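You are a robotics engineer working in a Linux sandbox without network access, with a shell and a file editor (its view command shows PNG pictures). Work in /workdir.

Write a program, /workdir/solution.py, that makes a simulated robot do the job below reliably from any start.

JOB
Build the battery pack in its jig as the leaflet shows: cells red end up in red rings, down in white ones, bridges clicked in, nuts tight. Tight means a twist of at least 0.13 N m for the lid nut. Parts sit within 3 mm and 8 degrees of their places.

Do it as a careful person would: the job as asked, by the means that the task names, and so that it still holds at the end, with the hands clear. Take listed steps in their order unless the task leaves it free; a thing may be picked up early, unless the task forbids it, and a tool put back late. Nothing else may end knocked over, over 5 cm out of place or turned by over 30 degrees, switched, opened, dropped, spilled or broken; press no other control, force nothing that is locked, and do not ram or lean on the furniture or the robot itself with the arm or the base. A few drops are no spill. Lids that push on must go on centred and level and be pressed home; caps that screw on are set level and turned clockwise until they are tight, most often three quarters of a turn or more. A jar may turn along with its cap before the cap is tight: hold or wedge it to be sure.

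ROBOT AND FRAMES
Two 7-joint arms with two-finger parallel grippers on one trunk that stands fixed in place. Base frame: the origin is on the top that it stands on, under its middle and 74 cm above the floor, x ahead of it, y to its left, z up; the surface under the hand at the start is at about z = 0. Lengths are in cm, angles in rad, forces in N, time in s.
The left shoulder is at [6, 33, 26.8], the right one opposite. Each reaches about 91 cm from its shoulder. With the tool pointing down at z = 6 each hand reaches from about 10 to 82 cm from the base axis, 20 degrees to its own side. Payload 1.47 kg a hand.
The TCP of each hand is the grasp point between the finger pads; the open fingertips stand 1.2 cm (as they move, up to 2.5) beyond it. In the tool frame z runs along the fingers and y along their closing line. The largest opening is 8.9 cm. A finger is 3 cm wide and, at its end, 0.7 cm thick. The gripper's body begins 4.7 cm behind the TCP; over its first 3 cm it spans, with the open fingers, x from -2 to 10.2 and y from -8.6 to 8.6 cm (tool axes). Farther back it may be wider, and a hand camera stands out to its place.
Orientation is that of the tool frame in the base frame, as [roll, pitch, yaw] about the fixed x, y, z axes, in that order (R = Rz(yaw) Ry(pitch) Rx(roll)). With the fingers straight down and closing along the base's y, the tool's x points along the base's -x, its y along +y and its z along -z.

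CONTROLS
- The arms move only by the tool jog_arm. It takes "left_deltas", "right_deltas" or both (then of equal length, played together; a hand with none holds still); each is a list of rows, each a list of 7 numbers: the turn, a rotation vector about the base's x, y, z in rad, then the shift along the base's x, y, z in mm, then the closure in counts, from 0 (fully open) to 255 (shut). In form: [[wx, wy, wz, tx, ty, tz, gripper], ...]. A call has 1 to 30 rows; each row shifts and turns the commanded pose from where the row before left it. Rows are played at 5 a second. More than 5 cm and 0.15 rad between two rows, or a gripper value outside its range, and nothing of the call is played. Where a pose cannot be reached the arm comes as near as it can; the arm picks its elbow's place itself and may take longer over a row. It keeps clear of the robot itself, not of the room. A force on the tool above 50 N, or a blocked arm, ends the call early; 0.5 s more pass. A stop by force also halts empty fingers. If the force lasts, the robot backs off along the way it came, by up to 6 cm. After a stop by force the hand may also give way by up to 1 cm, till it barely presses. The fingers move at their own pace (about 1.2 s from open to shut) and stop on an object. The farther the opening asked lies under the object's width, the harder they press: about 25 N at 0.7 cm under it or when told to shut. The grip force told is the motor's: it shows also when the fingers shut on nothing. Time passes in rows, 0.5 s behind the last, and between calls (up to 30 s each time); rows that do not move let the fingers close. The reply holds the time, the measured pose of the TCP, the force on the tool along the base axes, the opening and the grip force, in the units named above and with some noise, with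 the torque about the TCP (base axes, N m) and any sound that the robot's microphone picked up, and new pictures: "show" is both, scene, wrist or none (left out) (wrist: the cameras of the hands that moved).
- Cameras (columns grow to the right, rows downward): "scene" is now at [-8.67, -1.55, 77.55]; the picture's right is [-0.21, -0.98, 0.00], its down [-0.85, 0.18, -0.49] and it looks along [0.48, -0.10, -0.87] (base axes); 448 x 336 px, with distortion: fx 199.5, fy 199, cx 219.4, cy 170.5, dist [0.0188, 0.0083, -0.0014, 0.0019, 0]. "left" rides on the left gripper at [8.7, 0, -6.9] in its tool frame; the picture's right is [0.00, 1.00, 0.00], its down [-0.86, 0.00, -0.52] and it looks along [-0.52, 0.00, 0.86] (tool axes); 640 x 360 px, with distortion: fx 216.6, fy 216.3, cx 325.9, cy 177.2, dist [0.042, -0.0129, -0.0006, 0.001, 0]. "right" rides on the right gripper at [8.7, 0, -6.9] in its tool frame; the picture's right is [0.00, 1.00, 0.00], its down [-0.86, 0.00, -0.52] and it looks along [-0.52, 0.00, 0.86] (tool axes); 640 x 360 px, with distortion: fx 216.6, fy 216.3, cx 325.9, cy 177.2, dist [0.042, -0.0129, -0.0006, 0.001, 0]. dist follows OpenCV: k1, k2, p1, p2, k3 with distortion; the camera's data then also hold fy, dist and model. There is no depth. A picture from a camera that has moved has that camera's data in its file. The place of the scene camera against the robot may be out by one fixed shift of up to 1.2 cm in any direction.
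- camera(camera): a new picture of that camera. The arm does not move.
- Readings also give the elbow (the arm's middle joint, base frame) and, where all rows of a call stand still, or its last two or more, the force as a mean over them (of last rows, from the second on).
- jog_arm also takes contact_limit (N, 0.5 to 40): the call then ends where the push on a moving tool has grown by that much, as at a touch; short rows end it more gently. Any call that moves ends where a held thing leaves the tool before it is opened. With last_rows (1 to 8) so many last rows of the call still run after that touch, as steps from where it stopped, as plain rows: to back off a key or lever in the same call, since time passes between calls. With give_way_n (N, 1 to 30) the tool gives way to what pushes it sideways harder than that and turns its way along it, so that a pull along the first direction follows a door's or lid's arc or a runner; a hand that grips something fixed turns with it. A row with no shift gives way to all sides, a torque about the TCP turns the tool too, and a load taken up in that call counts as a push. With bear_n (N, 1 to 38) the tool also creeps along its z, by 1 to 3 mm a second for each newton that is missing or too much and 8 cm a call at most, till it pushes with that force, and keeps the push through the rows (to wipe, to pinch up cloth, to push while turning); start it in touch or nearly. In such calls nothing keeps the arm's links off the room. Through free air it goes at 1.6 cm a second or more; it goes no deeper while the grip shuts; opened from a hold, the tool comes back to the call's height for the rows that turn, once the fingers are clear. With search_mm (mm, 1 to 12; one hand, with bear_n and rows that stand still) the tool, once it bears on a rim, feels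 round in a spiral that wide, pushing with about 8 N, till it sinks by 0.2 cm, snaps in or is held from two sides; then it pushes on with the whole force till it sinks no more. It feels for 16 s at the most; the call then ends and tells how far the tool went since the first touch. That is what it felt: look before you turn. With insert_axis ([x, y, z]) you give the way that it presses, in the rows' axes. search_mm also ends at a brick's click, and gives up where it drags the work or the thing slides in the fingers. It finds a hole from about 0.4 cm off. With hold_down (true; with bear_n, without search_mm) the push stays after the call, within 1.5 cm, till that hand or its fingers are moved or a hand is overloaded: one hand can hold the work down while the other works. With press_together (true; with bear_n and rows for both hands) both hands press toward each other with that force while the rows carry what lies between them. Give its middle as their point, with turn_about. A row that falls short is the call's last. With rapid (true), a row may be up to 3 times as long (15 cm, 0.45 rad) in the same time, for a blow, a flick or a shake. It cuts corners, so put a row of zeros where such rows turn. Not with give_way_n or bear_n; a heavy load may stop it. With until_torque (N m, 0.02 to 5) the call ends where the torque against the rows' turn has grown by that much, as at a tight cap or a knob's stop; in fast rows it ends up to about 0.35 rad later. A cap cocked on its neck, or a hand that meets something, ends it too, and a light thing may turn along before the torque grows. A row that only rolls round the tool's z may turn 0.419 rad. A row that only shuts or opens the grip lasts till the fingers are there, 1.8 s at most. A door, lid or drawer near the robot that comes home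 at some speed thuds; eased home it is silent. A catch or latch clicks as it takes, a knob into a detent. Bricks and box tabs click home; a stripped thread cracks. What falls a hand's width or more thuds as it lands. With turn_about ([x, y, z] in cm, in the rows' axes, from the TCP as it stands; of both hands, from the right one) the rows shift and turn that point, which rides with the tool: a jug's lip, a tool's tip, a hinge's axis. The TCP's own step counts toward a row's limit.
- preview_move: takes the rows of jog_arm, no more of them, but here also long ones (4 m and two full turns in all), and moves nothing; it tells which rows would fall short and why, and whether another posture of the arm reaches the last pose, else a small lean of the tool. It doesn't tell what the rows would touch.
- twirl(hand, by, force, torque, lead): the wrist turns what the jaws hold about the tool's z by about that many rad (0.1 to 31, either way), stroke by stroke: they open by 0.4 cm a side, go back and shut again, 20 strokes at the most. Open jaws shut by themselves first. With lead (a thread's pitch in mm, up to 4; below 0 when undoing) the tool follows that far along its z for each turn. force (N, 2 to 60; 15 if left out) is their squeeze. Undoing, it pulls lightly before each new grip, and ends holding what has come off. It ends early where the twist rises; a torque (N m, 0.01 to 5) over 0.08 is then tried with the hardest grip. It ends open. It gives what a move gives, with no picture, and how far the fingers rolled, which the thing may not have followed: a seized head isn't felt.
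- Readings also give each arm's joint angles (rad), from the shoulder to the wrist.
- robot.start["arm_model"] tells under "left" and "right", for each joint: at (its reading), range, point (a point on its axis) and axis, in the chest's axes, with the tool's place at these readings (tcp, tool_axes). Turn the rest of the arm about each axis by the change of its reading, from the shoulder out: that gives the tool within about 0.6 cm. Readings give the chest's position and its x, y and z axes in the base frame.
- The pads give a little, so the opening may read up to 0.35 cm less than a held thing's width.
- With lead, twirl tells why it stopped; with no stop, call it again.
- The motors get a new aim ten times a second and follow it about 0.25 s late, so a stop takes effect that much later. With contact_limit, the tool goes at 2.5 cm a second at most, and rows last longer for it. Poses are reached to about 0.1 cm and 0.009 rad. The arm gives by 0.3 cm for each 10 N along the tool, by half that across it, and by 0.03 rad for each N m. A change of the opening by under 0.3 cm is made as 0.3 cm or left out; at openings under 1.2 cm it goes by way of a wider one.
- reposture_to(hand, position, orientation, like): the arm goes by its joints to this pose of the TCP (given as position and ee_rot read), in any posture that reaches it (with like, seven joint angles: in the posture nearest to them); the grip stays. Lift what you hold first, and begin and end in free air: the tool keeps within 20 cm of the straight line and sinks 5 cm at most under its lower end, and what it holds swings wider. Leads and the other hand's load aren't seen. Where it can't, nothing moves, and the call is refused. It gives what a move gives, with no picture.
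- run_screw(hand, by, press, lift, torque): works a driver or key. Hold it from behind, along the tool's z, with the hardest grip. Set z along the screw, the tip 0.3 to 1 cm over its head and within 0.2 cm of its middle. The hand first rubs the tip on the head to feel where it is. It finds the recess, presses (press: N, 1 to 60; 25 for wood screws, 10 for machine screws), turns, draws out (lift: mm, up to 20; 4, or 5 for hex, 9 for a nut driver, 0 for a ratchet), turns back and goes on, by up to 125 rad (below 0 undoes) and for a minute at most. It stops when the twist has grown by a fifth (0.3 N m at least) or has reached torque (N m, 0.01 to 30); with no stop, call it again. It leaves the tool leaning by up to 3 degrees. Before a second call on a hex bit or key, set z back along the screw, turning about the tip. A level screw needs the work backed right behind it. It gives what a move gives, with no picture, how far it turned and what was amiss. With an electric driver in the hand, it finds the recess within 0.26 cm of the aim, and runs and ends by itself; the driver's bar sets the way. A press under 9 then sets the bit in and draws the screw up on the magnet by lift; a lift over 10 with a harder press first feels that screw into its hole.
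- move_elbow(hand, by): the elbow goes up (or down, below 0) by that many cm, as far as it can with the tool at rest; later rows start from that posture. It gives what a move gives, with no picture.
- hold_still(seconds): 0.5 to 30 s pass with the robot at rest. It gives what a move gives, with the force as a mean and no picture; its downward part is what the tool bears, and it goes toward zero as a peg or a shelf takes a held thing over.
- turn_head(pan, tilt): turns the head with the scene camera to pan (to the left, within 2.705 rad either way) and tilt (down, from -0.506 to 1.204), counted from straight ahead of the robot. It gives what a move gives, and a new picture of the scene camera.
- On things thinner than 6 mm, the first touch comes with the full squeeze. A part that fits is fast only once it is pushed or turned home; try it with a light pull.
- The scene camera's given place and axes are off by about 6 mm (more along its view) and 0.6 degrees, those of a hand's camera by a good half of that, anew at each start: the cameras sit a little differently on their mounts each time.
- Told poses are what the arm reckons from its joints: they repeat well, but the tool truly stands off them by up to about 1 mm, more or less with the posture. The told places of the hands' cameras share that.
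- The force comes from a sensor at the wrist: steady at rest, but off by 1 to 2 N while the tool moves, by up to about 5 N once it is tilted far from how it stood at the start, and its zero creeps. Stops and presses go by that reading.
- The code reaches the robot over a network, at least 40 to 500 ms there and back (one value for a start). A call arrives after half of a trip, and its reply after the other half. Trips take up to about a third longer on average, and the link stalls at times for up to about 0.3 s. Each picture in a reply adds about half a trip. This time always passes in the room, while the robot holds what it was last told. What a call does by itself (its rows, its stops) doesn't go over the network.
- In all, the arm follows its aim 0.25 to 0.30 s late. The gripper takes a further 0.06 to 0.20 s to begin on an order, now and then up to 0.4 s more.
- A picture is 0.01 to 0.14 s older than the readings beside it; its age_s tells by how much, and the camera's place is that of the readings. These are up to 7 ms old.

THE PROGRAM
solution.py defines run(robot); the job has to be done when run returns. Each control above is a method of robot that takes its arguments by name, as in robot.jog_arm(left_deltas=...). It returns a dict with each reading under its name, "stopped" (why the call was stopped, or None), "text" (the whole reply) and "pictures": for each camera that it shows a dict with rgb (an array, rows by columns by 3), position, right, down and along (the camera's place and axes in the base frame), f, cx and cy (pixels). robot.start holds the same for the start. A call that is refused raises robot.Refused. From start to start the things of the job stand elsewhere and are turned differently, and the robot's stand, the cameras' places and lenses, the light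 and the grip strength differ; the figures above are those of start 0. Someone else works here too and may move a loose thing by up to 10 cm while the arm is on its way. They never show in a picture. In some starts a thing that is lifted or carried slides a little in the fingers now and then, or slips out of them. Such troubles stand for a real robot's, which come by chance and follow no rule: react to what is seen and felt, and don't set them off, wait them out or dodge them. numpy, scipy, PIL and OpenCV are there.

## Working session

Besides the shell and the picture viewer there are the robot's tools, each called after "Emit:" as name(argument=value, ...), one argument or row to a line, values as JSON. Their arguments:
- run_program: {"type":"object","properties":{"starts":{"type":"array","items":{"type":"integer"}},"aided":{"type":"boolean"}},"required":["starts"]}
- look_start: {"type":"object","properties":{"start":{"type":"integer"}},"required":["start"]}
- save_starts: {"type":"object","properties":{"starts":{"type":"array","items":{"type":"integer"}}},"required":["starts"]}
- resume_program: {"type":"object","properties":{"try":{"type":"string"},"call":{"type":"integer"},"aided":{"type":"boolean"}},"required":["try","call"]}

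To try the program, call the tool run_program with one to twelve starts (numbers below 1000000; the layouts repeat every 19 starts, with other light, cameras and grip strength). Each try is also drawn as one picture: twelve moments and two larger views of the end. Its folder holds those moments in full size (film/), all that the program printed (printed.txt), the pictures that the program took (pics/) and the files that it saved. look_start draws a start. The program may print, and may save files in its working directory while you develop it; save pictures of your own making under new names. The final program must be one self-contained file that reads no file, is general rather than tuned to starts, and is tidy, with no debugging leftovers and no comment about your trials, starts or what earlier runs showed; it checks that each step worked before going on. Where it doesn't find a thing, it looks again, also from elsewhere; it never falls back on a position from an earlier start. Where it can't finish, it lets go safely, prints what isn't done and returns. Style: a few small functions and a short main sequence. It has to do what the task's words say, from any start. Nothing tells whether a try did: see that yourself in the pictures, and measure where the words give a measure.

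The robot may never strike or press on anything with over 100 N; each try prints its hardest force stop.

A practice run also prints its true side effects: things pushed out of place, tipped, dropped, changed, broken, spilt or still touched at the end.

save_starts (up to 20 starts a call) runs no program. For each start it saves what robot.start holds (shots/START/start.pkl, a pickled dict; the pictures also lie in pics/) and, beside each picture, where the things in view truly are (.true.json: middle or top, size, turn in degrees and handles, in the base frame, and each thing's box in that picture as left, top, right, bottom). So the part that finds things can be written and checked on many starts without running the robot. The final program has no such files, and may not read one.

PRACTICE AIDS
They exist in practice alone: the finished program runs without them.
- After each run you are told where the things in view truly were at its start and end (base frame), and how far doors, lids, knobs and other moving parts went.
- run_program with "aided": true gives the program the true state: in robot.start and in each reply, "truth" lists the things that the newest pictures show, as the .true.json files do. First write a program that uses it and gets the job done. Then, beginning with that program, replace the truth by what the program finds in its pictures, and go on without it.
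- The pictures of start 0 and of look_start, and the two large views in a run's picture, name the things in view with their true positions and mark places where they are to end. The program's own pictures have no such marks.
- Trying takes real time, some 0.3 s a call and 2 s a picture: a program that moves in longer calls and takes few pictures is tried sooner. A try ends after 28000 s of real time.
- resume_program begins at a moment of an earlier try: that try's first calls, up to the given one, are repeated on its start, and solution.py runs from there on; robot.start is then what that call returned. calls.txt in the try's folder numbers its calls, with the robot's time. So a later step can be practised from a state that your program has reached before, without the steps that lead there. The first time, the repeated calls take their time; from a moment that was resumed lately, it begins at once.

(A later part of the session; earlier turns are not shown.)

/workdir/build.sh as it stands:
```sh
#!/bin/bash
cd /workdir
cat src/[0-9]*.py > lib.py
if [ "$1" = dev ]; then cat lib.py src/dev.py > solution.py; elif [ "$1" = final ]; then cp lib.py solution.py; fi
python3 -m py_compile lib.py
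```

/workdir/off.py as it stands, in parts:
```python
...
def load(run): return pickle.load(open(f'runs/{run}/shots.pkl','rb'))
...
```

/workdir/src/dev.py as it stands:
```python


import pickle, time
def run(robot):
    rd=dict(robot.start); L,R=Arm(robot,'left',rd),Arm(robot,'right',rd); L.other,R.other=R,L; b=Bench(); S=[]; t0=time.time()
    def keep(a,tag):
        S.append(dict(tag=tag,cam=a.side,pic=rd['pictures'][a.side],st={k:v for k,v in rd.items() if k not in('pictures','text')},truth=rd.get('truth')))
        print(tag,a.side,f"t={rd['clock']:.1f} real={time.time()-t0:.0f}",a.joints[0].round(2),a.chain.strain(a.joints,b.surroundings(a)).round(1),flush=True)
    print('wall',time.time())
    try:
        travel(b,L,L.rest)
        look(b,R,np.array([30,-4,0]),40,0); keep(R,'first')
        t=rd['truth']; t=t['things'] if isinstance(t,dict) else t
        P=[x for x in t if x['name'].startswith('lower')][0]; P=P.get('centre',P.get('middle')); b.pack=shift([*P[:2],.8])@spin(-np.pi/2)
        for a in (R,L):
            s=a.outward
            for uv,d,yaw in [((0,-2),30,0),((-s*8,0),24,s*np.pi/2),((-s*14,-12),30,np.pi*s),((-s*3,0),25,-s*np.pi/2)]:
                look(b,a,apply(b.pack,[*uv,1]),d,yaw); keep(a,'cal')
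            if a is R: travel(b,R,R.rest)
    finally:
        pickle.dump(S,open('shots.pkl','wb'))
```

Emit:
run_program(
  starts=[21,22,23],
  aided=true,
)

```text
start 21: the program ran to its end; ended at 51 s after 14 calls; force stops 0; side effects: none; picture: runs/011_start21/film.png
truly, at the start (base frame, cm): pack cell middle [19.0, 24.9, 0.9], turned 0.0 degrees; pack cell middle [22.3, 7.5, 4.1], turned -90.0 degrees; pack cell middle [22.3, 3.0, 4.1], turned -90.0 degrees; pack cell middle [27.8, 12.0, 4.1], turned -90.0 degrees; pack cell middle [27.8, 7.5, 4.1], turned -90.0 degrees; pack cell middle [27.8, 3.0, 4.1], turned -90.0 degrees; upper cell holder middle [37.4, 18.3, 2.1], turned -98.0 degrees; protection board middle [29.5, -38.3, 1.9], turned 93.0 degrees; pack lid middle [36.5, -26.5, 1.5], turned -90.0 degrees; contact bridge middle [19.9, -22.8, 1.5], turned -166.0 degrees; contact bridge middle [8.8, -13.7, 0.7], turned 134.0 degrees; contact bridge middle [24.4, -37.0, 1.5], turned 77.0 degrees; lid nut middle [34.6, -1.2, 1.5], turned -77.0 degrees; lid nut middle [35.1, -16.2, 1.5], turned -151.0 degrees; battery pack leaflet middle [55.8, -6.2, 13.3], turned -97.0 degrees; lower cell holder middle [28.5, -9.5, 6.1], turned -90.0 degrees
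truly, at the end (base frame, cm): pack cell middle [19.0, 24.9, 0.9], turned 0.0 degrees; pack cell middle [22.3, 7.5, 4.1], turned -90.0 degrees; pack cell middle [22.3, 3.0, 4.1], turned -90.0 degrees; pack cell middle [27.8, 12.0, 4.1], turned -90.0 degrees; pack cell middle [27.8, 7.5, 4.1], turned -90.0 degrees; pack cell middle [27.8, 3.0, 4.1], turned -90.0 degrees; upper cell holder middle [37.4, 18.3, 2.1], turned -98.0 degrees; protection board middle [29.5, -38.3, 1.9], turned 93.0 degrees; pack lid middle [36.5, -26.5, 1.5], turned -90.0 degrees; contact bridge middle [19.9, -22.8, 1.5], turned -166.0 degrees; contact bridge middle [8.8, -13.7, 0.7], turned 134.0 degrees; contact bridge middle [24.4, -37.0, 1.5], turned 77.0 degrees; lid nut middle [34.6, -1.2, 1.5], turned -77.0 degrees; lid nut middle [35.1, -16.2, 1.5], turned -151.0 degrees; lower cell holder middle [28.5, -9.5, 6.1], turned -90.0 degrees; battery assembly jig middle [28.5, -9.5, 1.1], turned -90.0 degrees
wall 1798363862.2379546
first right t=7.3 real=9 [ 0.74 -0.17  0.    1.95  0.1   1.47 -2.41] [0.]
cal right t=9.8 real=12 [ 0.72 -0.33 -0.03  2.34  0.09  1.25 -2.49] [0.]
cal right t=14.6 real=18 [ 0.28 -0.83  0.03  2.88  0.18  1.06 -1.35] [0.4]
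cal right t=20.4 real=24 [ 0.62 -1.2  -0.01  2.79  0.04  1.62  0.62] [1.]
cal right t=24.9 real=29 [ 0.09 -0.41  0.76  2.44  0.2   1.12  2.27] [0.4]
cal left t=36.8 real=42 [ 0.81  0.15  0.18  1.83  0.1   1.25 -2.19] [0.]
cal left t=40.9 real=46 [ 0.74 -0.36  0.13  2.59  0.19  0.8  -0.83] [0.]
cal left t=46.3 real=52 [ 0.62 -0.88  0.7   2.58  0.4   1.26  1.01] [2.1]
cal left t=51.1 real=58 [-0.98 -0.56  1.91  1.82  0.45  1.28  2.35] [0.7]

start 22: the program ran to its end; ended at 53 s after 11 calls; force stops 0; side effects: none; picture: runs/011_start22/film.png
truly, at the start (base frame, cm): pack cell middle [11.5, 19.0, 0.9], turned 89.0 degrees; pack cell middle [22.3, 12.5, 4.1], turned -90.0 degrees; pack cell middle [22.3, 8.0, 4.1], turned -90.0 degrees; pack cell middle [27.8, 17.0, 4.1], turned -90.0 degrees; pack cell middle [27.8, 12.5, 4.1], turned -90.0 degrees; pack cell middle [27.8, 8.0, 4.1], turned -90.0 degrees; upper cell holder middle [33.8, 16.3, 2.1], turned 87.0 degrees; protection board middle [29.0, -20.2, 2.5], turned 15.0 degrees; pack lid middle [36.5, -30.9, 1.4], turned -91.0 degrees; contact bridge middle [21.8, -29.3, 1.5], turned -16.0 degrees; contact bridge middle [17.4, -11.5, 1.3], turned -87.0 degrees; contact bridge middle [22.4, -1.5, 1.5], turned 27.0 degrees; lid nut middle [38.1, -11.2, 1.5], turned -26.0 degrees; lid nut middle [34.3, -2.7, 1.5], turned 159.0 degrees; battery pack leaflet middle [54.5, -1.7, 13.3], turned -85.0 degrees; lower cell holder middle [28.5, -4.5, 6.1], turned -90.0 degrees
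truly, at the end (base frame, cm): pack cell middle [11.5, 19.0, 0.9], turned 89.0 degrees; pack cell middle [22.3, 12.5, 4.1], turned -90.0 degrees; pack cell middle [22.3, 8.0, 4.1], turned -90.0 degrees; pack cell middle [27.8, 17.0, 4.1], turned -90.0 degrees; pack cell middle [27.8, 12.5, 4.1], turned -90.0 degrees; pack cell middle [27.8, 8.0, 4.1], turned -90.0 degrees; upper cell holder middle [33.8, 16.3, 2.1], turned 87.0 degrees; protection board middle [29.0, -20.2, 2.5], turned 15.0 degrees; pack lid middle [36.5, -30.9, 1.4], turned -91.0 degrees; contact bridge middle [21.8, -29.3, 1.5], turned -16.0 degrees; contact bridge middle [17.4, -11.5, 1.3], turned -87.0 degrees; contact bridge middle [22.4, -1.5, 1.5], turned 27.0 degrees; lid nut middle [38.1, -11.2, 1.5], turned -26.0 degrees; lid nut middle [34.3, -2.7, 1.5], turned 159.0 degrees; lower cell holder middle [28.5, -4.5, 6.1], turned -90.0 degrees; battery assembly jig middle [28.5, -4.5, 1.1], turned -90.0 degrees
wall 1798363862.267504
first right t=8.0 real=9 [ 1.18 -0.18 -0.39  1.96  0.03  1.46 -2.35] [0.]
cal right t=10.6 real=13 [ 1.17 -0.23 -0.36  2.23  0.04  1.23 -2.33] [0.]
cal right t=15.6 real=19 [ 0.69 -0.75 -0.2   2.84 -0.    0.96 -1.03] [0.4]
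cal right t=20.4 real=24 [ 0.38 -1.1   0.3   2.74  0.31  1.57  0.5 ] [1.8]
cal right t=25.3 real=30 [-0.42 -0.6   1.25  2.29  0.49  1.22  2.11] [1.3]
cal left t=37.0 real=42 [ 1.19  0.01 -0.27  2.    0.13  1.23 -2.27] [0.]
cal left t=42.0 real=48 [ 0.97 -0.51 -0.21  2.7   0.01  0.84 -0.79] [0.1]
cal left t=47.6 real=55 [ 0.83 -1.    0.49  2.7   0.28  1.32  1.07] [2.1]
cal left t=52.7 real=61 [ 0.07  0.2   1.07  2.02 -0.26  1.17  2.84] [0.6]

start 23: the program ran to its end; ended at 57 s after 14 calls; force stops 0; side effects: none; picture: runs/011_start23/film.png
truly, at the start (base frame, cm): pack cell middle [21.8, 30.5, 4.1], turned -81.0 degrees; pack cell middle [22.3, 22.5, 4.1], turned -90.0 degrees; pack cell middle [22.3, 18.0, 4.1], turned -90.0 degrees; pack cell middle [27.8, 27.0, 4.1], turned -90.0 degrees; pack cell middle [27.8, 22.5, 4.1], turned -90.0 degrees; pack cell middle [27.8, 18.0, 4.1], turned -90.0 degrees; upper cell holder middle [35.7, 23.5, 2.1], turned -90.0 degrees; protection board middle [29.3, -11.5, 2.9], turned -90.0 degrees; pack lid middle [36.5, -11.5, 1.5], turned -90.0 degrees; contact bridge middle [16.0, -4.0, 1.2], turned -139.0 degrees; contact bridge middle [19.6, 2.9, 1.5], turned 178.0 degrees; contact bridge middle [15.7, -19.3, 1.2], turned 122.0 degrees; lid nut middle [34.9, 8.4, 1.5], turned 149.0 degrees; lid nut middle [34.8, -0.7, 1.5], turned 75.0 degrees; battery pack leaflet middle [57.3, 3.8, 13.3], turned -88.0 degrees; lower cell holder middle [28.5, 5.5, 6.1], turned -90.0 degrees
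truly, at the end (base frame, cm): pack cell middle [21.8, 30.5, 4.1], turned -81.0 degrees; pack cell middle [22.3, 22.5, 4.1], turned -90.0 degrees; pack cell middle [22.3, 18.0, 4.1], turned -90.0 degrees; pack cell middle [27.8, 27.0, 4.1], turned -90.0 degrees; pack cell middle [27.8, 22.5, 4.1], turned -90.0 degrees; pack cell middle [27.8, 18.0, 4.1], turned -90.0 degrees; upper cell holder middle [35.7, 23.5, 2.1], turned -90.0 degrees; protection board middle [29.3, -11.5, 2.9], turned -90.0 degrees; pack lid middle [36.5, -11.5, 1.5], turned -90.0 degrees; contact bridge middle [16.0, -4.0, 1.2], turned -139.0 degrees; contact bridge middle [19.6, 2.9, 1.5], turned 178.0 degrees; contact bridge middle [15.7, -19.3, 1.2], turned 122.0 degrees; lid nut middle [34.9, 8.4, 1.5], turned 149.0 degrees; lid nut middle [34.8, -0.7, 1.5], turned 75.0 degrees; lower cell holder middle [28.5, 5.5, 6.1], turned -90.0 degrees; battery assembly jig middle [28.5, 5.5, 1.1], turned -90.0 degrees
wall 1798363862.3266644
first right t=6.6 real=8 [ 0.67 -0.17  0.07  1.96  0.12  1.47 -2.42] [0.]
cal right t=9.2 real=11 [ 0.75  0.04  0.18  1.97  0.12  1.23 -2.25] [0.]
cal right t=14.1 real=17 [ 0.57 -0.48  0.21  2.68  0.28  0.85 -0.99] [0.1]
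cal right t=18.4 real=24 [ 0.3  -0.44  0.42  2.4   0.39  1.45  0.56] [0.2]
cal right t=23.5 real=29 [ 0.31  0.19  0.84  1.98 -0.22  1.18  2.82] [0.5]
cal left t=41.1 real=48 [ 0.22 -0.27  0.49  2.24  0.24  1.27 -2.54] [0.1]
cal left t=46.0 real=54 [-0.04 -0.84  0.47  2.82  0.55  1.12 -1.52] [1.2]
cal left t=52.4 real=62 [ 0.77 -1.08  0.01  2.76  0.08  1.52  0.77] [0.6]
cal left t=57.1 real=68 [ 0.26 -0.24  0.68  2.35  0.07  1.1   2.45] [0.1]
```

```bash
cd /workdir; sed -i 's/^        print(tag,a.side.*$//; s/print(.wall.,time.time())/pass/' src/dev.py; sed -i "s/        pickle.dump(S,open('shots.pkl','wb'))/        pickle.dump(S,open('shots.pkl','wb')); print('real',round(time.time()-t0))/" src/dev.py; ./build.sh dev
```

```text
(no output)
```

Emit:
run_program(
  starts=[24,25,26,28,29,30,33,34,35,36,37,38],
  aided=true,
)

```text
start 24: the program ran to its end; ended at 51 s after 12 calls; force stops 0; side effects: none; picture: runs/012_start24/film.png
truly, at the start (base frame, cm): pack cell middle [24.0, 11.6, 4.1], turned -124.0 degrees; pack cell middle [27.3, 7.5, 4.1], turned -90.0 degrees; pack cell middle [27.3, 3.0, 4.1], turned -90.0 degrees; pack cell middle [32.8, 12.0, 4.1], turned -90.0 degrees; pack cell middle [32.8, 7.5, 4.1], turned -90.0 degrees; pack cell middle [32.8, 3.0, 4.1], turned -90.0 degrees; upper cell holder middle [37.6, 20.7, 2.0], turned 150.0 degrees; protection board middle [34.3, -26.5, 2.9], turned -90.0 degrees; pack lid middle [43.2, -25.6, 1.5], turned -63.0 degrees; contact bridge middle [24.4, -16.9, 1.5], turned -84.0 degrees; contact bridge middle [25.9, -21.6, 1.5], turned -100.0 degrees; contact bridge middle [24.5, -10.6, 1.5], turned 74.0 degrees; lid nut middle [43.8, -5.1, 1.5], turned 162.0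 degrees; lid nut middle [42.3, -14.7, 1.5], turned 101.0 degrees; battery pack leaflet middle [61.7, 0.5, 13.3], turned -88.0 degrees; lower cell holder middle [33.5, -9.5, 6.1], turned -90.0 degrees
truly, at the end (base frame, cm): pack cell middle [24.0, 11.6, 4.1], turned -124.0 degrees; pack cell middle [27.3, 7.5, 4.1], turned -90.0 degrees; pack cell middle [27.3, 3.0, 4.1], turned -90.0 degrees; pack cell middle [32.8, 12.0, 4.1], turned -90.0 degrees; pack cell middle [32.8, 7.5, 4.1], turned -90.0 degrees; pack cell middle [32.8, 3.0, 4.1], turned -90.0 degrees; upper cell holder middle [37.6, 20.7, 2.0], turned 150.0 degrees; protection board middle [34.3, -26.5, 2.9], turned -90.0 degrees; pack lid middle [43.2, -25.6, 1.5], turned -63.0 degrees; contact bridge middle [24.4, -16.9, 1.5], turned -84.0 degrees; contact bridge middle [25.9, -21.6, 1.5], turned -100.0 degrees; contact bridge middle [24.5, -10.6, 1.5], turned 74.0 degrees; lid nut middle [43.8, -5.1, 1.5], turned 162.0 degrees; lid nut middle [42.3, -14.7, 1.5], turned 101.0 degrees; lower cell holder middle [33.5, -9.5, 6.1], turned -90.0 degrees; battery assembly jig middle [33.5, -9.5, 1.1], turned -90.0 degrees
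real 50

start 25: the program ran to its end; ended at 51 s after 12 calls; force stops 0; side effects: none; picture: runs/012_start25/film.png
truly, at the start (base frame, cm): pack cell middle [20.5, 12.4, 3.3], turned 21.0 degrees; pack cell middle [27.3, 7.5, 4.1], turned -90.0 degrees; pack cell middle [27.3, 3.0, 4.1], turned -90.0 degrees; pack cell middle [32.8, 12.0, 4.1], turned -90.0 degrees; pack cell middle [32.8, 7.5, 4.1], turned -90.0 degrees; pack cell middle [32.8, 3.0, 4.1], turned -90.0 degrees; upper cell holder middle [44.4, 6.0, 2.1], turned 91.0 degrees; protection board middle [34.3, -26.5, 2.9], turned -90.0 degrees; pack lid middle [42.2, -35.4, 1.4], turned 89.0 degrees; contact bridge middle [15.3, -19.1, 0.7], turned 71.0 degrees; contact bridge middle [23.8, -15.5, 1.5], turned 1.0 degrees; contact bridge middle [24.3, -9.6, 1.5], turned 72.0 degrees; lid nut middle [42.1, -13.8, 1.5], turned 63.0 degrees; lid nut middle [40.2, -21.2, 1.5], turned -162.0 degrees; lower cell holder middle [33.5, -9.5, 6.1], turned -90.0 degrees; battery assembly jig middle [33.5, -9.5, 1.1], turned -90.0 degrees
truly, at the end (base frame, cm): pack cell middle [20.5, 12.4, 3.3], turned 21.0 degrees; pack cell middle [27.3, 7.5, 4.1], turned -90.0 degrees; pack cell middle [27.3, 3.0, 4.1], turned -90.0 degrees; pack cell middle [32.8, 7.5, 4.1], turned -90.0 degrees; pack cell middle [32.8, 3.0, 4.1], turned -90.0 degrees; upper cell holder middle [44.4, 6.0, 2.1], turned 91.0 degrees; protection board middle [34.3, -26.5, 2.9], turned -90.0 degrees; pack lid middle [42.2, -35.4, 1.4], turned 89.0 degrees; contact bridge middle [15.3, -19.1, 0.7], turned 71.0 degrees; contact bridge middle [23.8, -15.5, 1.5], turned 1.0 degrees; contact bridge middle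 [24.3, -9.6, 1.5], turned 72.0 degrees; lid nut middle [42.1, -13.8, 1.5], turned 63.0 degrees; lid nut middle [40.2, -21.2, 1.5], turned -162.0 degrees; lower cell holder middle [33.5, -9.5, 6.1], turned -90.0 degrees; battery assembly jig middle [33.5, -9.5, 1.1], turned -90.0 degrees; battery pack leaflet middle [60.8, -17.6, 13.3], turned -91.0 degrees
real 55

start 26: the program ran to its end; ended at 62 s after 16 calls; force stops 0; side effects: none; picture: runs/012_start26/film.png
truly, at the start (base frame, cm): pack cell middle [22.6, 33.2, 4.1], turned 140.0 degrees; pack cell middle [27.3, 22.5, 4.1], turned -90.0 degrees; pack cell middle [27.3, 18.0, 4.1], turned -90.0 degrees; pack cell middle [32.8, 27.0, 4.1], turned -90.0 degrees; pack cell middle [32.8, 22.5, 4.1], turned -90.0 degrees; pack cell middle [32.8, 18.0, 4.1], turned -90.0 degrees; upper cell holder middle [40.5, 31.5, 2.1], turned -111.0 degrees; protection board middle [34.3, -11.5, 2.9], turned -90.0 degrees; pack lid middle [43.9, -8.8, 1.5], turned -101.0 degrees; contact bridge middle [25.5, -12.0, 1.5], turned 25.0 degrees; contact bridge middle [21.8, -20.8, 1.2], turned 55.0 degrees; contact bridge middle [16.0, 6.6, 0.7], turned 27.0 degrees; lid nut middle [47.2, 2.8, 0.7], turned 179.0 degrees; lid nut middle [41.7, 2.9, 1.5], turned -90.0 degrees; battery pack leaflet middle [60.1, 6.0, 13.3], turned -89.0 degrees; lower cell holder middle [33.5, 5.5, 6.1], turned -90.0 degrees
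truly, at the end (base frame, cm): pack cell middle [22.6, 33.2, 4.1], turned 140.0 degrees; pack cell middle [27.3, 22.5, 4.1], turned -90.0 degrees; pack cell middle [27.3, 18.0, 4.1], turned -90.0 degrees; pack cell middle [32.8, 27.0, 4.1], turned -90.0 degrees; pack cell middle [32.8, 22.5, 4.1], turned -90.0 degrees; pack cell middle [32.8, 18.0, 4.1], turned -90.0 degrees; upper cell holder middle [40.5, 31.5, 2.1], turned -111.0 degrees; protection board middle [34.3, -11.5, 2.9], turned -90.0 degrees; pack lid middle [43.9, -8.8, 1.5], turned -101.0 degrees; contact bridge middle [25.5, -12.0, 1.5], turned 25.0 degrees; contact bridge middle [21.8, -20.8, 1.2], turned 55.0 degrees; contact bridge middle [16.0, 6.6, 0.7], turned 27.0 degrees; lid nut middle [47.2, 2.8, 0.7], turned 179.0 degrees; lid nut middle [41.7, 2.9, 1.5], turned -90.0 degrees; lower cell holder middle [33.5, 5.5, 6.1], turned -90.0 degrees; battery assembly jig middle [33.5, 5.5, 1.1], turned -90.0 degrees
real 64

start 28: the program ran to its end; ended at 52 s after 13 calls; force stops 0; side effects: none; picture: runs/012_start28/film.png
truly, at the start (base frame, cm): pack cell middle [7.5, 18.0, 3.3], turned 131.0 degrees; pack cell middle [22.3, 12.5, 4.1], turned -90.0 degrees; pack cell middle [22.3, 8.0, 4.1], turned -90.0 degrees; pack cell middle [27.8, 17.0, 4.1], turned -90.0 degrees; pack cell middle [27.8, 12.5, 4.1], turned -90.0 degrees; pack cell middle [27.8, 8.0, 4.1], turned -90.0 degrees; upper cell holder middle [38.8, 12.8, 2.1], turned 83.0 degrees; protection board middle [26.8, -23.7, 2.7], turned 79.0 degrees; pack lid middle [38.4, -25.7, 1.5], turned 71.0 degrees; contact bridge middle [19.6, -9.7, 1.5], turned 12.0 degrees; contact bridge middle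 [1.3, -20.4, 0.7], turned -73.0 degrees; contact bridge middle [22.8, -3.2, 1.5], turned 174.0 degrees; lid nut middle [41.2, -7.1, 1.0], turned 5.0 degrees; lid nut middle [34.9, -5.5, 1.5], turned -101.0 degrees; battery pack leaflet middle [57.9, -9.0, 13.3], turned -90.0 degrees; lower cell holder middle [28.5, -4.5, 6.1], turned -90.0 degrees
truly, at the end (base frame, cm): pack cell middle [7.5, 18.0, 3.3], turned 131.0 degrees; pack cell middle [22.3, 12.5, 4.1], turned -90.0 degrees; pack cell middle [22.3, 8.0, 4.1], turned -90.0 degrees; pack cell middle [27.8, 17.0, 4.1], turned -90.0 degrees; pack cell middle [27.8, 12.5, 4.1], turned -90.0 degrees; pack cell middle [27.8, 8.0, 4.1], turned -90.0 degrees; upper cell holder middle [38.8, 12.8, 2.1], turned 83.0 degrees; protection board middle [26.8, -23.7, 2.7], turned 79.0 degrees; pack lid middle [38.4, -25.7, 1.5], turned 71.0 degrees; contact bridge middle [19.6, -9.7, 1.5], turned 12.0 degrees; contact bridge middle [1.3, -20.4, 0.7], turned -73.0 degrees; contact bridge middle [22.8, -3.2, 1.5], turned 174.0 degrees; lid nut middle [41.2, -7.1, 1.0], turned 5.0 degrees; lid nut middle [34.9, -5.5, 1.5], turned -101.0 degrees; lower cell holder middle [28.5, -4.5, 6.1], turned -90.0 degrees; battery assembly jig middle [28.5, -4.5, 1.1], turned -90.0 degrees
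real 59

start 29: the program ran to its end; ended at 54 s after 13 calls; force stops 0; side effects: none; picture: runs/012_start29/film.png
truly, at the start (base frame, cm): pack cell middle [21.1, 23.9, 4.1], turned -75.0 degrees; pack cell middle [22.3, 12.5, 4.1], turned -90.0 degrees; pack cell middle [22.3, 8.0, 4.1], turned -90.0 degrees; pack cell middle [27.8, 17.0, 4.1], turned -90.0 degrees; pack cell middle [27.8, 12.5, 4.1], turned -90.0 degrees; pack cell middle [27.8, 8.0, 4.1], turned -90.0 degrees; upper cell holder middle [38.1, 23.0, 2.1], turned 166.0 degrees; protection board middle [28.0, -23.8, 2.9], turned 69.0 degrees; pack lid middle [37.7, -23.5, 1.5], turned -76.0 degrees; contact bridge middle [17.5, -26.5, 1.3], turned 109.0 degrees; contact bridge middle [6.9, -20.1, 0.7], turned -80.0 degrees; contact bridge middle [19.8, -5.2, 1.5], turned -103.0 degrees; lid nut middle [36.7, -1.9, 1.5], turned -90.0 degrees; lid nut middle [36.7, -7.1, 1.5], turned -90.0 degrees; battery pack leaflet middle [55.5, -5.1, 13.3], turned -90.0 degrees; lower cell holder middle [28.5, -4.5, 6.1], turned -90.0 degrees
truly, at the end (base frame, cm): pack cell middle [21.1, 23.9, 4.1], turned -75.0 degrees; pack cell middle [22.3, 12.5, 4.1], turned -90.0 degrees; pack cell middle [22.3, 8.0, 4.1], turned -90.0 degrees; pack cell middle [27.8, 17.0, 4.1], turned -90.0 degrees; pack cell middle [27.8, 12.5, 4.1], turned -90.0 degrees; pack cell middle [27.8, 8.0, 4.1], turned -90.0 degrees; upper cell holder middle [38.1, 23.0, 2.1], turned 166.0 degrees; protection board middle [28.0, -23.8, 2.9], turned 69.0 degrees; pack lid middle [37.7, -23.5, 1.5], turned -76.0 degrees; contact bridge middle [17.5, -26.5, 1.3], turned 109.0 degrees; contact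 bridge middle [6.9, -20.1, 0.7], turned -80.0 degrees; contact bridge middle [19.8, -5.2, 1.5], turned -103.0 degrees; lid nut middle [36.7, -1.9, 1.5], turned -90.0 degrees; lid nut middle [36.7, -7.1, 1.5], turned -90.0 degrees; lower cell holder middle [28.5, -4.5, 6.1], turned -90.0 degrees; battery assembly jig middle [28.5, -4.5, 1.1], turned -90.0 degrees
real 55

start 30: the program ran to its end; ended at 58 s after 14 calls; force stops 0; side effects: none; picture: runs/012_start30/film.png
truly, at the start (base frame, cm): pack cell middle [12.0, 20.2, 3.3], turned -12.0 degrees; pack cell middle [27.3, 17.5, 4.1], turned -90.0 degrees; pack cell middle [27.3, 13.0, 4.1], turned -90.0 degrees; pack cell middle [32.8, 22.0, 4.1], turned -90.0 degrees; pack cell middle [32.8, 17.5, 4.1], turned -90.0 degrees; pack cell middle [32.8, 13.0, 4.1], turned -90.0 degrees; upper cell holder middle [42.4, 22.7, 2.1], turned 80.0 degrees; protection board middle [34.3, -16.5, 2.9], turned -90.0 degrees; pack lid middle [41.5, -16.5, 1.5], turned -90.0 degrees; contact bridge middle [19.3, -20.1, 0.9], turned 106.0 degrees; contact bridge middle [24.1, -15.2, 1.5], turned 72.0 degrees; contact bridge middle [26.1, 2.7, 1.5], turned 170.0 degrees; lid nut middle [42.0, 7.3, 1.5], turned -93.0 degrees; lid nut middle [39.2, -7.1, 1.5], turned 99.0 degrees; battery pack leaflet middle [62.7, 0.2, 13.3], turned -89.0 degrees; lower cell holder middle [33.5, 0.5, 6.1], turned -90.0 degrees
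truly, at the end (base frame, cm): pack cell middle [12.0, 20.2, 3.3], turned -12.0 degrees; pack cell middle [27.3, 17.5, 4.1], turned -90.0 degrees; pack cell middle [27.3, 13.0, 4.1], turned -90.0 degrees; pack cell middle [32.8, 22.0, 4.1], turned -90.0 degrees; pack cell middle [32.8, 17.5, 4.1], turned -90.0 degrees; pack cell middle [32.8, 13.0, 4.1], turned -90.0 degrees; upper cell holder middle [42.4, 22.7, 2.1], turned 80.0 degrees; protection board middle [34.3, -16.5, 2.9], turned -90.0 degrees; pack lid middle [41.5, -16.5, 1.5], turned -90.0 degrees; contact bridge middle [19.3, -20.1, 0.9], turned 106.0 degrees; contact bridge middle [24.1, -15.2, 1.5], turned 72.0 degrees; contact bridge middle [26.1, 2.7, 1.5], turned 170.0 degrees; lid nut middle [42.0, 7.3, 1.5], turned -93.0 degrees; lid nut middle [39.2, -7.1, 1.5], turned 99.0 degrees; lower cell holder middle [33.5, 0.5, 6.1], turned -90.0 degrees; battery assembly jig middle [33.5, 0.5, 1.1], turned -90.0 degrees
real 64

start 33: the program ran to its end; ended at 52 s after 13 calls; force stops 0; side effects: none; picture: runs/012_start33/film.png
truly, at the start (base frame, cm): pack cell middle [23.4, 14.7, 4.1], turned -96.0 degrees; pack cell middle [27.3, 12.5, 4.1], turned -90.0 degrees; pack cell middle [27.3, 8.0, 4.1], turned -90.0 degrees; pack cell middle [32.8, 17.0, 4.1], turned -90.0 degrees; pack cell middle [32.8, 12.5, 4.1], turned -90.0 degrees; pack cell middle [32.8, 8.0, 4.1], turned -90.0 degrees; upper cell holder middle [39.6, 17.8, 2.1], turned 88.0 degrees; protection board middle [34.3, -21.5, 2.9], turned -90.0 degrees; pack lid middle [35.7, -32.6, 1.5], turned 180.0 degrees; contact bridge middle [26.8, -4.3, 1.5], turned -155.0 degrees; contact bridge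 middle [27.3, -19.7, 1.5], turned -90.0 degrees; contact bridge middle [28.4, -24.6, 1.5], turned -9.0 degrees; lid nut middle [44.6, -1.5, 1.5], turned -8.0 degrees; lid nut middle [41.7, -7.1, 1.5], turned -90.0 degrees; battery pack leaflet middle [59.9, -0.8, 13.3], turned -91.0 degrees; lower cell holder middle [33.5, -4.5, 6.1], turned -90.0 degrees
truly, at the end (base frame, cm): pack cell middle [23.4, 14.7, 4.1], turned -96.0 degrees; pack cell middle [27.3, 12.5, 4.1], turned -90.0 degrees; pack cell middle [27.3, 8.0, 4.1], turned -90.0 degrees; pack cell middle [32.8, 17.0, 4.1], turned -90.0 degrees; pack cell middle [32.8, 12.5, 4.1], turned -90.0 degrees; pack cell middle [32.8, 8.0, 4.1], turned -90.0 degrees; upper cell holder middle [39.6, 17.8, 2.1], turned 88.0 degrees; protection board middle [34.3, -21.5, 2.9], turned -90.0 degrees; pack lid middle [35.7, -32.6, 1.5], turned 180.0 degrees; contact bridge middle [26.8, -4.3, 1.5], turned -155.0 degrees; contact bridge middle [27.3, -19.7, 1.5], turned -90.0 degrees; contact bridge middle [28.4, -24.6, 1.5], turned -9.0 degrees; lid nut middle [44.6, -1.5, 1.5], turned -8.0 degrees; lid nut middle [41.7, -7.1, 1.5], turned -90.0 degrees; lower cell holder middle [33.5, -4.5, 6.1], turned -90.0 degrees; battery assembly jig middle [33.5, -4.5, 1.1], turned -90.0 degrees
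real 59

start 34: the program ran to its end; ended at 52 s after 12 calls; force stops 0; side effects: none; picture: runs/012_start34/film.png
truly, at the start (base frame, cm): pack cell middle [25.3, 15.5, 4.1], turned -46.0 degrees; pack cell middle [27.3, 7.5, 4.1], turned -90.0 degrees; pack cell middle [27.3, 3.0, 4.1], turned -90.0 degrees; pack cell middle [32.8, 12.0, 4.1], turned -90.0 degrees; pack cell middle [35.4, 7.2, 4.1], turned -84.0 degrees; pack cell middle [32.8, 3.0, 4.1], turned -90.0 degrees; upper cell holder middle [40.6, 17.6, 2.1], turned -93.0 degrees; protection board middle [32.8, -38.7, 1.9], turned 83.0 degrees; pack lid middle [44.0, -31.3, 1.5], turned 89.0 degrees; contact bridge middle [23.7, -36.9, 1.5], turned -103.0 degrees; contact bridge middle [15.3, -14.9, 0.7], turned 95.0 degrees; contact bridge middle [30.2, -26.1, 1.5], turned 17.0 degrees; lid nut middle [46.4, -9.6, 1.0], turned 65.0 degrees; lid nut middle [39.3, -13.3, 1.5], turned 9.0 degrees; lower cell holder middle [33.5, -9.5, 6.1], turned -90.0 degrees; battery assembly jig middle [33.5, -9.5, 1.1], turned -90.0 degrees
truly, at the end (base frame, cm): pack cell middle [25.3, 15.5, 4.1], turned -46.0 degrees; pack cell middle [27.3, 7.5, 4.1], turned -90.0 degrees; pack cell middle [27.3, 3.0, 4.1], turned -90.0 degrees; pack cell middle [32.8, 12.0, 4.1], turned -90.0 degrees; pack cell middle [35.4, 7.2, 4.1], turned -84.0 degrees; pack cell middle [32.8, 3.0, 4.1], turned -90.0 degrees; upper cell holder middle [40.6, 17.6, 2.1], turned -93.0 degrees; protection board middle [32.8, -38.7, 1.9], turned 83.0 degrees; pack lid middle [44.0, -31.3, 1.5], turned 89.0 degrees; contact bridge middle [23.7, -36.9, 1.5], turned -103.0 degrees; contact bridge middle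 [15.3, -14.9, 0.7], turned 95.0 degrees; contact bridge middle [30.2, -26.1, 1.5], turned 17.0 degrees; lid nut middle [46.4, -9.6, 1.0], turned 65.0 degrees; lid nut middle [39.3, -13.3, 1.5], turned 9.0 degrees; lower cell holder middle [33.5, -9.5, 6.1], turned -90.0 degrees; battery assembly jig middle [33.5, -9.5, 1.1], turned -90.0 degrees
real 56

start 35: the program ran to its end; ended at 58 s after 16 calls; force stops 0; side effects: none; picture: runs/012_start35/film.png
truly, at the start (base frame, cm): pack cell middle [20.0, 26.6, 4.1], turned -64.0 degrees; pack cell middle [22.3, 22.5, 4.1], turned -90.0 degrees; pack cell middle [22.3, 18.0, 4.1], turned -90.0 degrees; pack cell middle [27.8, 27.0, 4.1], turned -90.0 degrees; pack cell middle [27.8, 22.5, 4.1], turned -90.0 degrees; pack cell middle [27.8, 18.0, 4.1], turned -90.0 degrees; upper cell holder middle [15.8, 11.2, 2.0], turned -171.0 degrees; protection board middle [29.3, -16.6, 2.8], turned -91.0 degrees; pack lid middle [36.5, -11.5, 1.5], turned -90.0 degrees; contact bridge middle [14.7, -13.9, 0.7], turned 19.0 degrees; contact bridge middle [25.9, -6.6, 1.5], turned -60.0 degrees; contact bridge middle [18.7, -20.3, 1.5], turned -41.0 degrees; lid nut middle [40.3, 8.1, 1.5], turned -93.0 degrees; lid nut middle [36.7, 2.9, 1.5], turned -90.0 degrees; battery pack leaflet middle [57.2, 4.4, 13.3], turned -93.0 degrees; lower cell holder middle [28.5, 5.5, 6.1], turned -90.0 degrees
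truly, at the end (base frame, cm): pack cell middle [20.0, 26.6, 4.1], turned -64.0 degrees; pack cell middle [22.3, 22.5, 4.1], turned -90.0 degrees; pack cell middle [22.3, 18.0, 4.1], turned -90.0 degrees; pack cell middle [27.8, 27.0, 4.1], turned -90.0 degrees; pack cell middle [27.8, 22.5, 4.1], turned -90.0 degrees; pack cell middle [27.8, 18.0, 4.1], turned -90.0 degrees; upper cell holder middle [15.8, 11.2, 2.0], turned -171.0 degrees; protection board middle [29.3, -16.6, 2.8], turned -91.0 degrees; pack lid middle [36.5, -11.5, 1.5], turned -90.0 degrees; contact bridge middle [14.7, -13.9, 0.7], turned 19.0 degrees; contact bridge middle [25.9, -6.6, 1.5], turned -60.0 degrees; contact bridge middle [18.7, -20.3, 1.5], turned -41.0 degrees; lid nut middle [40.3, 8.1, 1.5], turned -93.0 degrees; lid nut middle [36.7, 2.9, 1.5], turned -90.0 degrees; lower cell holder middle [28.5, 5.5, 6.1], turned -90.0 degrees; battery assembly jig middle [28.5, 5.5, 1.1], turned -90.0 degrees
real 64

start 36: the program ran to its end; ended at 55 s after 12 calls; force stops 0; side effects: none; picture: runs/012_start36/film.png
truly, at the start (base frame, cm): pack cell middle [14.4, 9.5, 3.3], turned 157.0 degrees; pack cell middle [27.3, 7.5, 4.1], turned -90.0 degrees; pack cell middle [27.3, 3.0, 4.1], turned -90.0 degrees; pack cell middle [32.8, 12.0, 4.1], turned -90.0 degrees; pack cell middle [32.8, 7.5, 4.1], turned -90.0 degrees; pack cell middle [32.8, 3.0, 4.1], turned -90.0 degrees; upper cell holder middle [40.6, 13.4, 2.1], turned 109.0 degrees; protection board middle [34.3, -26.5, 2.9], turned -90.0 degrees; pack lid middle [43.4, -32.5, 1.5], turned -80.0 degrees; contact bridge middle [24.9, -11.0, 1.5], turned -50.0 degrees; contact bridge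 middle [27.9, -32.3, 1.5], turned -45.0 degrees; contact bridge middle [19.4, -30.2, 0.7], turned -157.0 degrees; lid nut middle [39.6, -3.8, 1.5], turned 153.0 degrees; lid nut middle [41.4, -18.0, 1.5], turned 30.0 degrees; battery pack leaflet middle [60.5, -8.1, 13.3], turned -90.0 degrees; lower cell holder middle [33.5, -9.5, 6.1], turned -90.0 degrees
truly, at the end (base frame, cm): pack cell middle [14.4, 9.5, 3.3], turned 157.0 degrees; pack cell middle [27.3, 7.5, 4.1], turned -90.0 degrees; pack cell middle [27.3, 3.0, 4.1], turned -90.0 degrees; pack cell middle [32.8, 12.0, 4.1], turned -90.0 degrees; pack cell middle [32.8, 7.5, 4.1], turned -90.0 degrees; pack cell middle [32.8, 3.0, 4.1], turned -90.0 degrees; upper cell holder middle [40.6, 13.4, 2.1], turned 109.0 degrees; protection board middle [34.3, -26.5, 2.9], turned -90.0 degrees; pack lid middle [43.4, -32.5, 1.5], turned -80.0 degrees; contact bridge middle [24.9, -11.0, 1.5], turned -50.0 degrees; contact bridge middle [27.9, -32.3, 1.5], turned -45.0 degrees; contact bridge middle [19.4, -30.2, 0.7], turned -157.0 degrees; lid nut middle [39.6, -3.8, 1.5], turned 153.0 degrees; lid nut middle [41.4, -18.0, 1.5], turned 30.0 degrees; lower cell holder middle [33.5, -9.5, 6.1], turned -90.0 degrees; battery assembly jig middle [33.5, -9.5, 1.1], turned -90.0 degrees
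real 54

start 37: the program ran to its end; ended at 58 s after 14 calls; force stops 0; side effects: none; picture: runs/012_start37/film.png
truly, at the start (base frame, cm): pack cell middle [26.3, 30.3, 4.1], turned 65.0 degrees; pack cell middle [27.3, 17.5, 4.1], turned -90.0 degrees; pack cell middle [27.3, 13.0, 4.1], turned -90.0 degrees; pack cell middle [32.8, 22.0, 4.1], turned -90.0 degrees; pack cell middle [32.8, 17.5, 4.1], turned -90.0 degrees; pack cell middle [32.8, 13.0, 4.1], turned -90.0 degrees; upper cell holder middle [42.1, 15.4, 2.1], turned 127.0 degrees; protection board middle [34.3, -16.5, 2.9], turned -90.0 degrees; pack lid middle [41.5, -16.5, 1.5], turned -90.0 degrees; contact bridge middle [14.5, -14.0, 0.7], turned -29.0 degrees; contact bridge middle [20.0, -0.5, 0.7], turned -179.0 degrees; contact bridge middle [21.8, -23.9, 1.2], turned -68.0 degrees; lid nut middle [43.0, 2.7, 1.5], turned 86.0 degrees; lid nut middle [42.9, -5.3, 1.5], turned -56.0 degrees; battery pack leaflet middle [60.2, 3.9, 13.3], turned -91.0 degrees; lower cell holder middle [33.5, 0.5, 6.1], turned -90.0 degrees
truly, at the end (base frame, cm): pack cell middle [26.3, 30.3, 4.1], turned 65.0 degrees; pack cell middle [27.3, 17.5, 4.1], turned -90.0 degrees; pack cell middle [27.3, 13.0, 4.1], turned -90.0 degrees; pack cell middle [32.8, 22.0, 4.1], turned -90.0 degrees; pack cell middle [32.8, 17.5, 4.1], turned -90.0 degrees; pack cell middle [32.8, 13.0, 4.1], turned -90.0 degrees; upper cell holder middle [42.1, 15.4, 2.1], turned 127.0 degrees; protection board middle [34.3, -16.5, 2.9], turned -90.0 degrees; pack lid middle [41.5, -16.5, 1.5], turned -90.0 degrees; contact bridge middle [14.5, -14.0, 0.7], turned -29.0 degrees; contact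 bridge middle [20.0, -0.5, 0.7], turned -179.0 degrees; contact bridge middle [21.8, -23.9, 1.2], turned -68.0 degrees; lid nut middle [43.0, 2.7, 1.5], turned 86.0 degrees; lid nut middle [42.9, -5.3, 1.5], turned -56.0 degrees; lower cell holder middle [33.5, 0.5, 6.1], turned -90.0 degrees; battery assembly jig middle [33.5, 0.5, 1.1], turned -90.0 degrees
real 63

start 38: the program ran to its end; ended at 50 s after 11 calls; force stops 0; side effects: none; picture: runs/012_start38/film.png
truly, at the start (base frame, cm): pack cell middle [25.2, 19.0, 4.1], turned 61.0 degrees; pack cell middle [27.3, 12.5, 4.1], turned -90.0 degrees; pack cell middle [27.3, 8.0, 4.1], turned -90.0 degrees; pack cell middle [32.8, 17.0, 4.1], turned -90.0 degrees; pack cell middle [32.8, 12.5, 4.1], turned -90.0 degrees; pack cell middle [32.8, 8.0, 4.1], turned -90.0 degrees; upper cell holder middle [39.0, 10.4, 2.1], turned 84.0 degrees; protection board middle [32.3, -31.1, 2.3], turned 76.0 degrees; pack lid middle [43.9, -20.8, 1.5], turned -101.0 degrees; contact bridge middle [31.2, -14.6, 1.5], turned -136.0 degrees; contact bridge middle [22.3, -10.8, 1.5], turned -168.0 degrees; contact bridge middle [24.0, -33.0, 1.5], turned -73.0 degrees; lid nut middle [45.4, -4.5, 1.5], turned -10.0 degrees; lid nut middle [41.7, -7.1, 1.5], turned -90.0 degrees; lower cell holder middle [33.5, -4.5, 6.1], turned -90.0 degrees; battery assembly jig middle [33.5, -4.5, 1.1], turned -90.0 degrees
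truly, at the end (base frame, cm): pack cell middle [25.2, 19.0, 4.1], turned 61.0 degrees; pack cell middle [27.3, 12.5, 4.1], turned -90.0 degrees; pack cell middle [27.3, 8.0, 4.1], turned -90.0 degrees; pack cell middle [32.8, 17.0, 4.1], turned -90.0 degrees; pack cell middle [32.8, 12.5, 4.1], turned -90.0 degrees; pack cell middle [32.8, 8.0, 4.1], turned -90.0 degrees; upper cell holder middle [39.0, 10.4, 2.1], turned 84.0 degrees; protection board middle [32.3, -31.1, 2.3], turned 76.0 degrees; pack lid middle [43.9, -20.8, 1.5], turned -101.0 degrees; contact bridge middle [31.2, -14.6, 1.5], turned -136.0 degrees; contact bridge middle [22.3, -10.8, 1.5], turned -168.0 degrees; contact bridge middle [24.0, -33.0, 1.5], turned -73.0 degrees; lid nut middle [45.4, -4.5, 1.5], turned -10.0 degrees; lid nut middle [41.7, -7.1, 1.5], turned -90.0 degrees; lower cell holder middle [33.5, -4.5, 6.1], turned -90.0 degrees; battery assembly jig middle [33.5, -4.5, 1.1], turned -90.0 degrees
real 50
```

```bash
cd /workdir; python3 - <<'E'
from off import *
S=load('012_start26'); ims=[s['pic']['rgb'][::-1,::-1,::-1] for s in S]
cv2.imwrite('v/a.png',np.vstack([np.hstack(ims[i:i+3]) for i in (0,3,6)]))
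import glob
ims=[load(r.split('/')[1])[0]['pic']['rgb'][::-1,::-1,::-1][100:,120:520] for r in sorted(glob.glob('runs/01[12]_*'))]
ims.append(ims[0]*0); cv2.imwrite('v/b.png',np.vstack([np.hstack(ims[i:i+4]) for i in (0,4,8,12)]))
E
```

```text
(no output)
```

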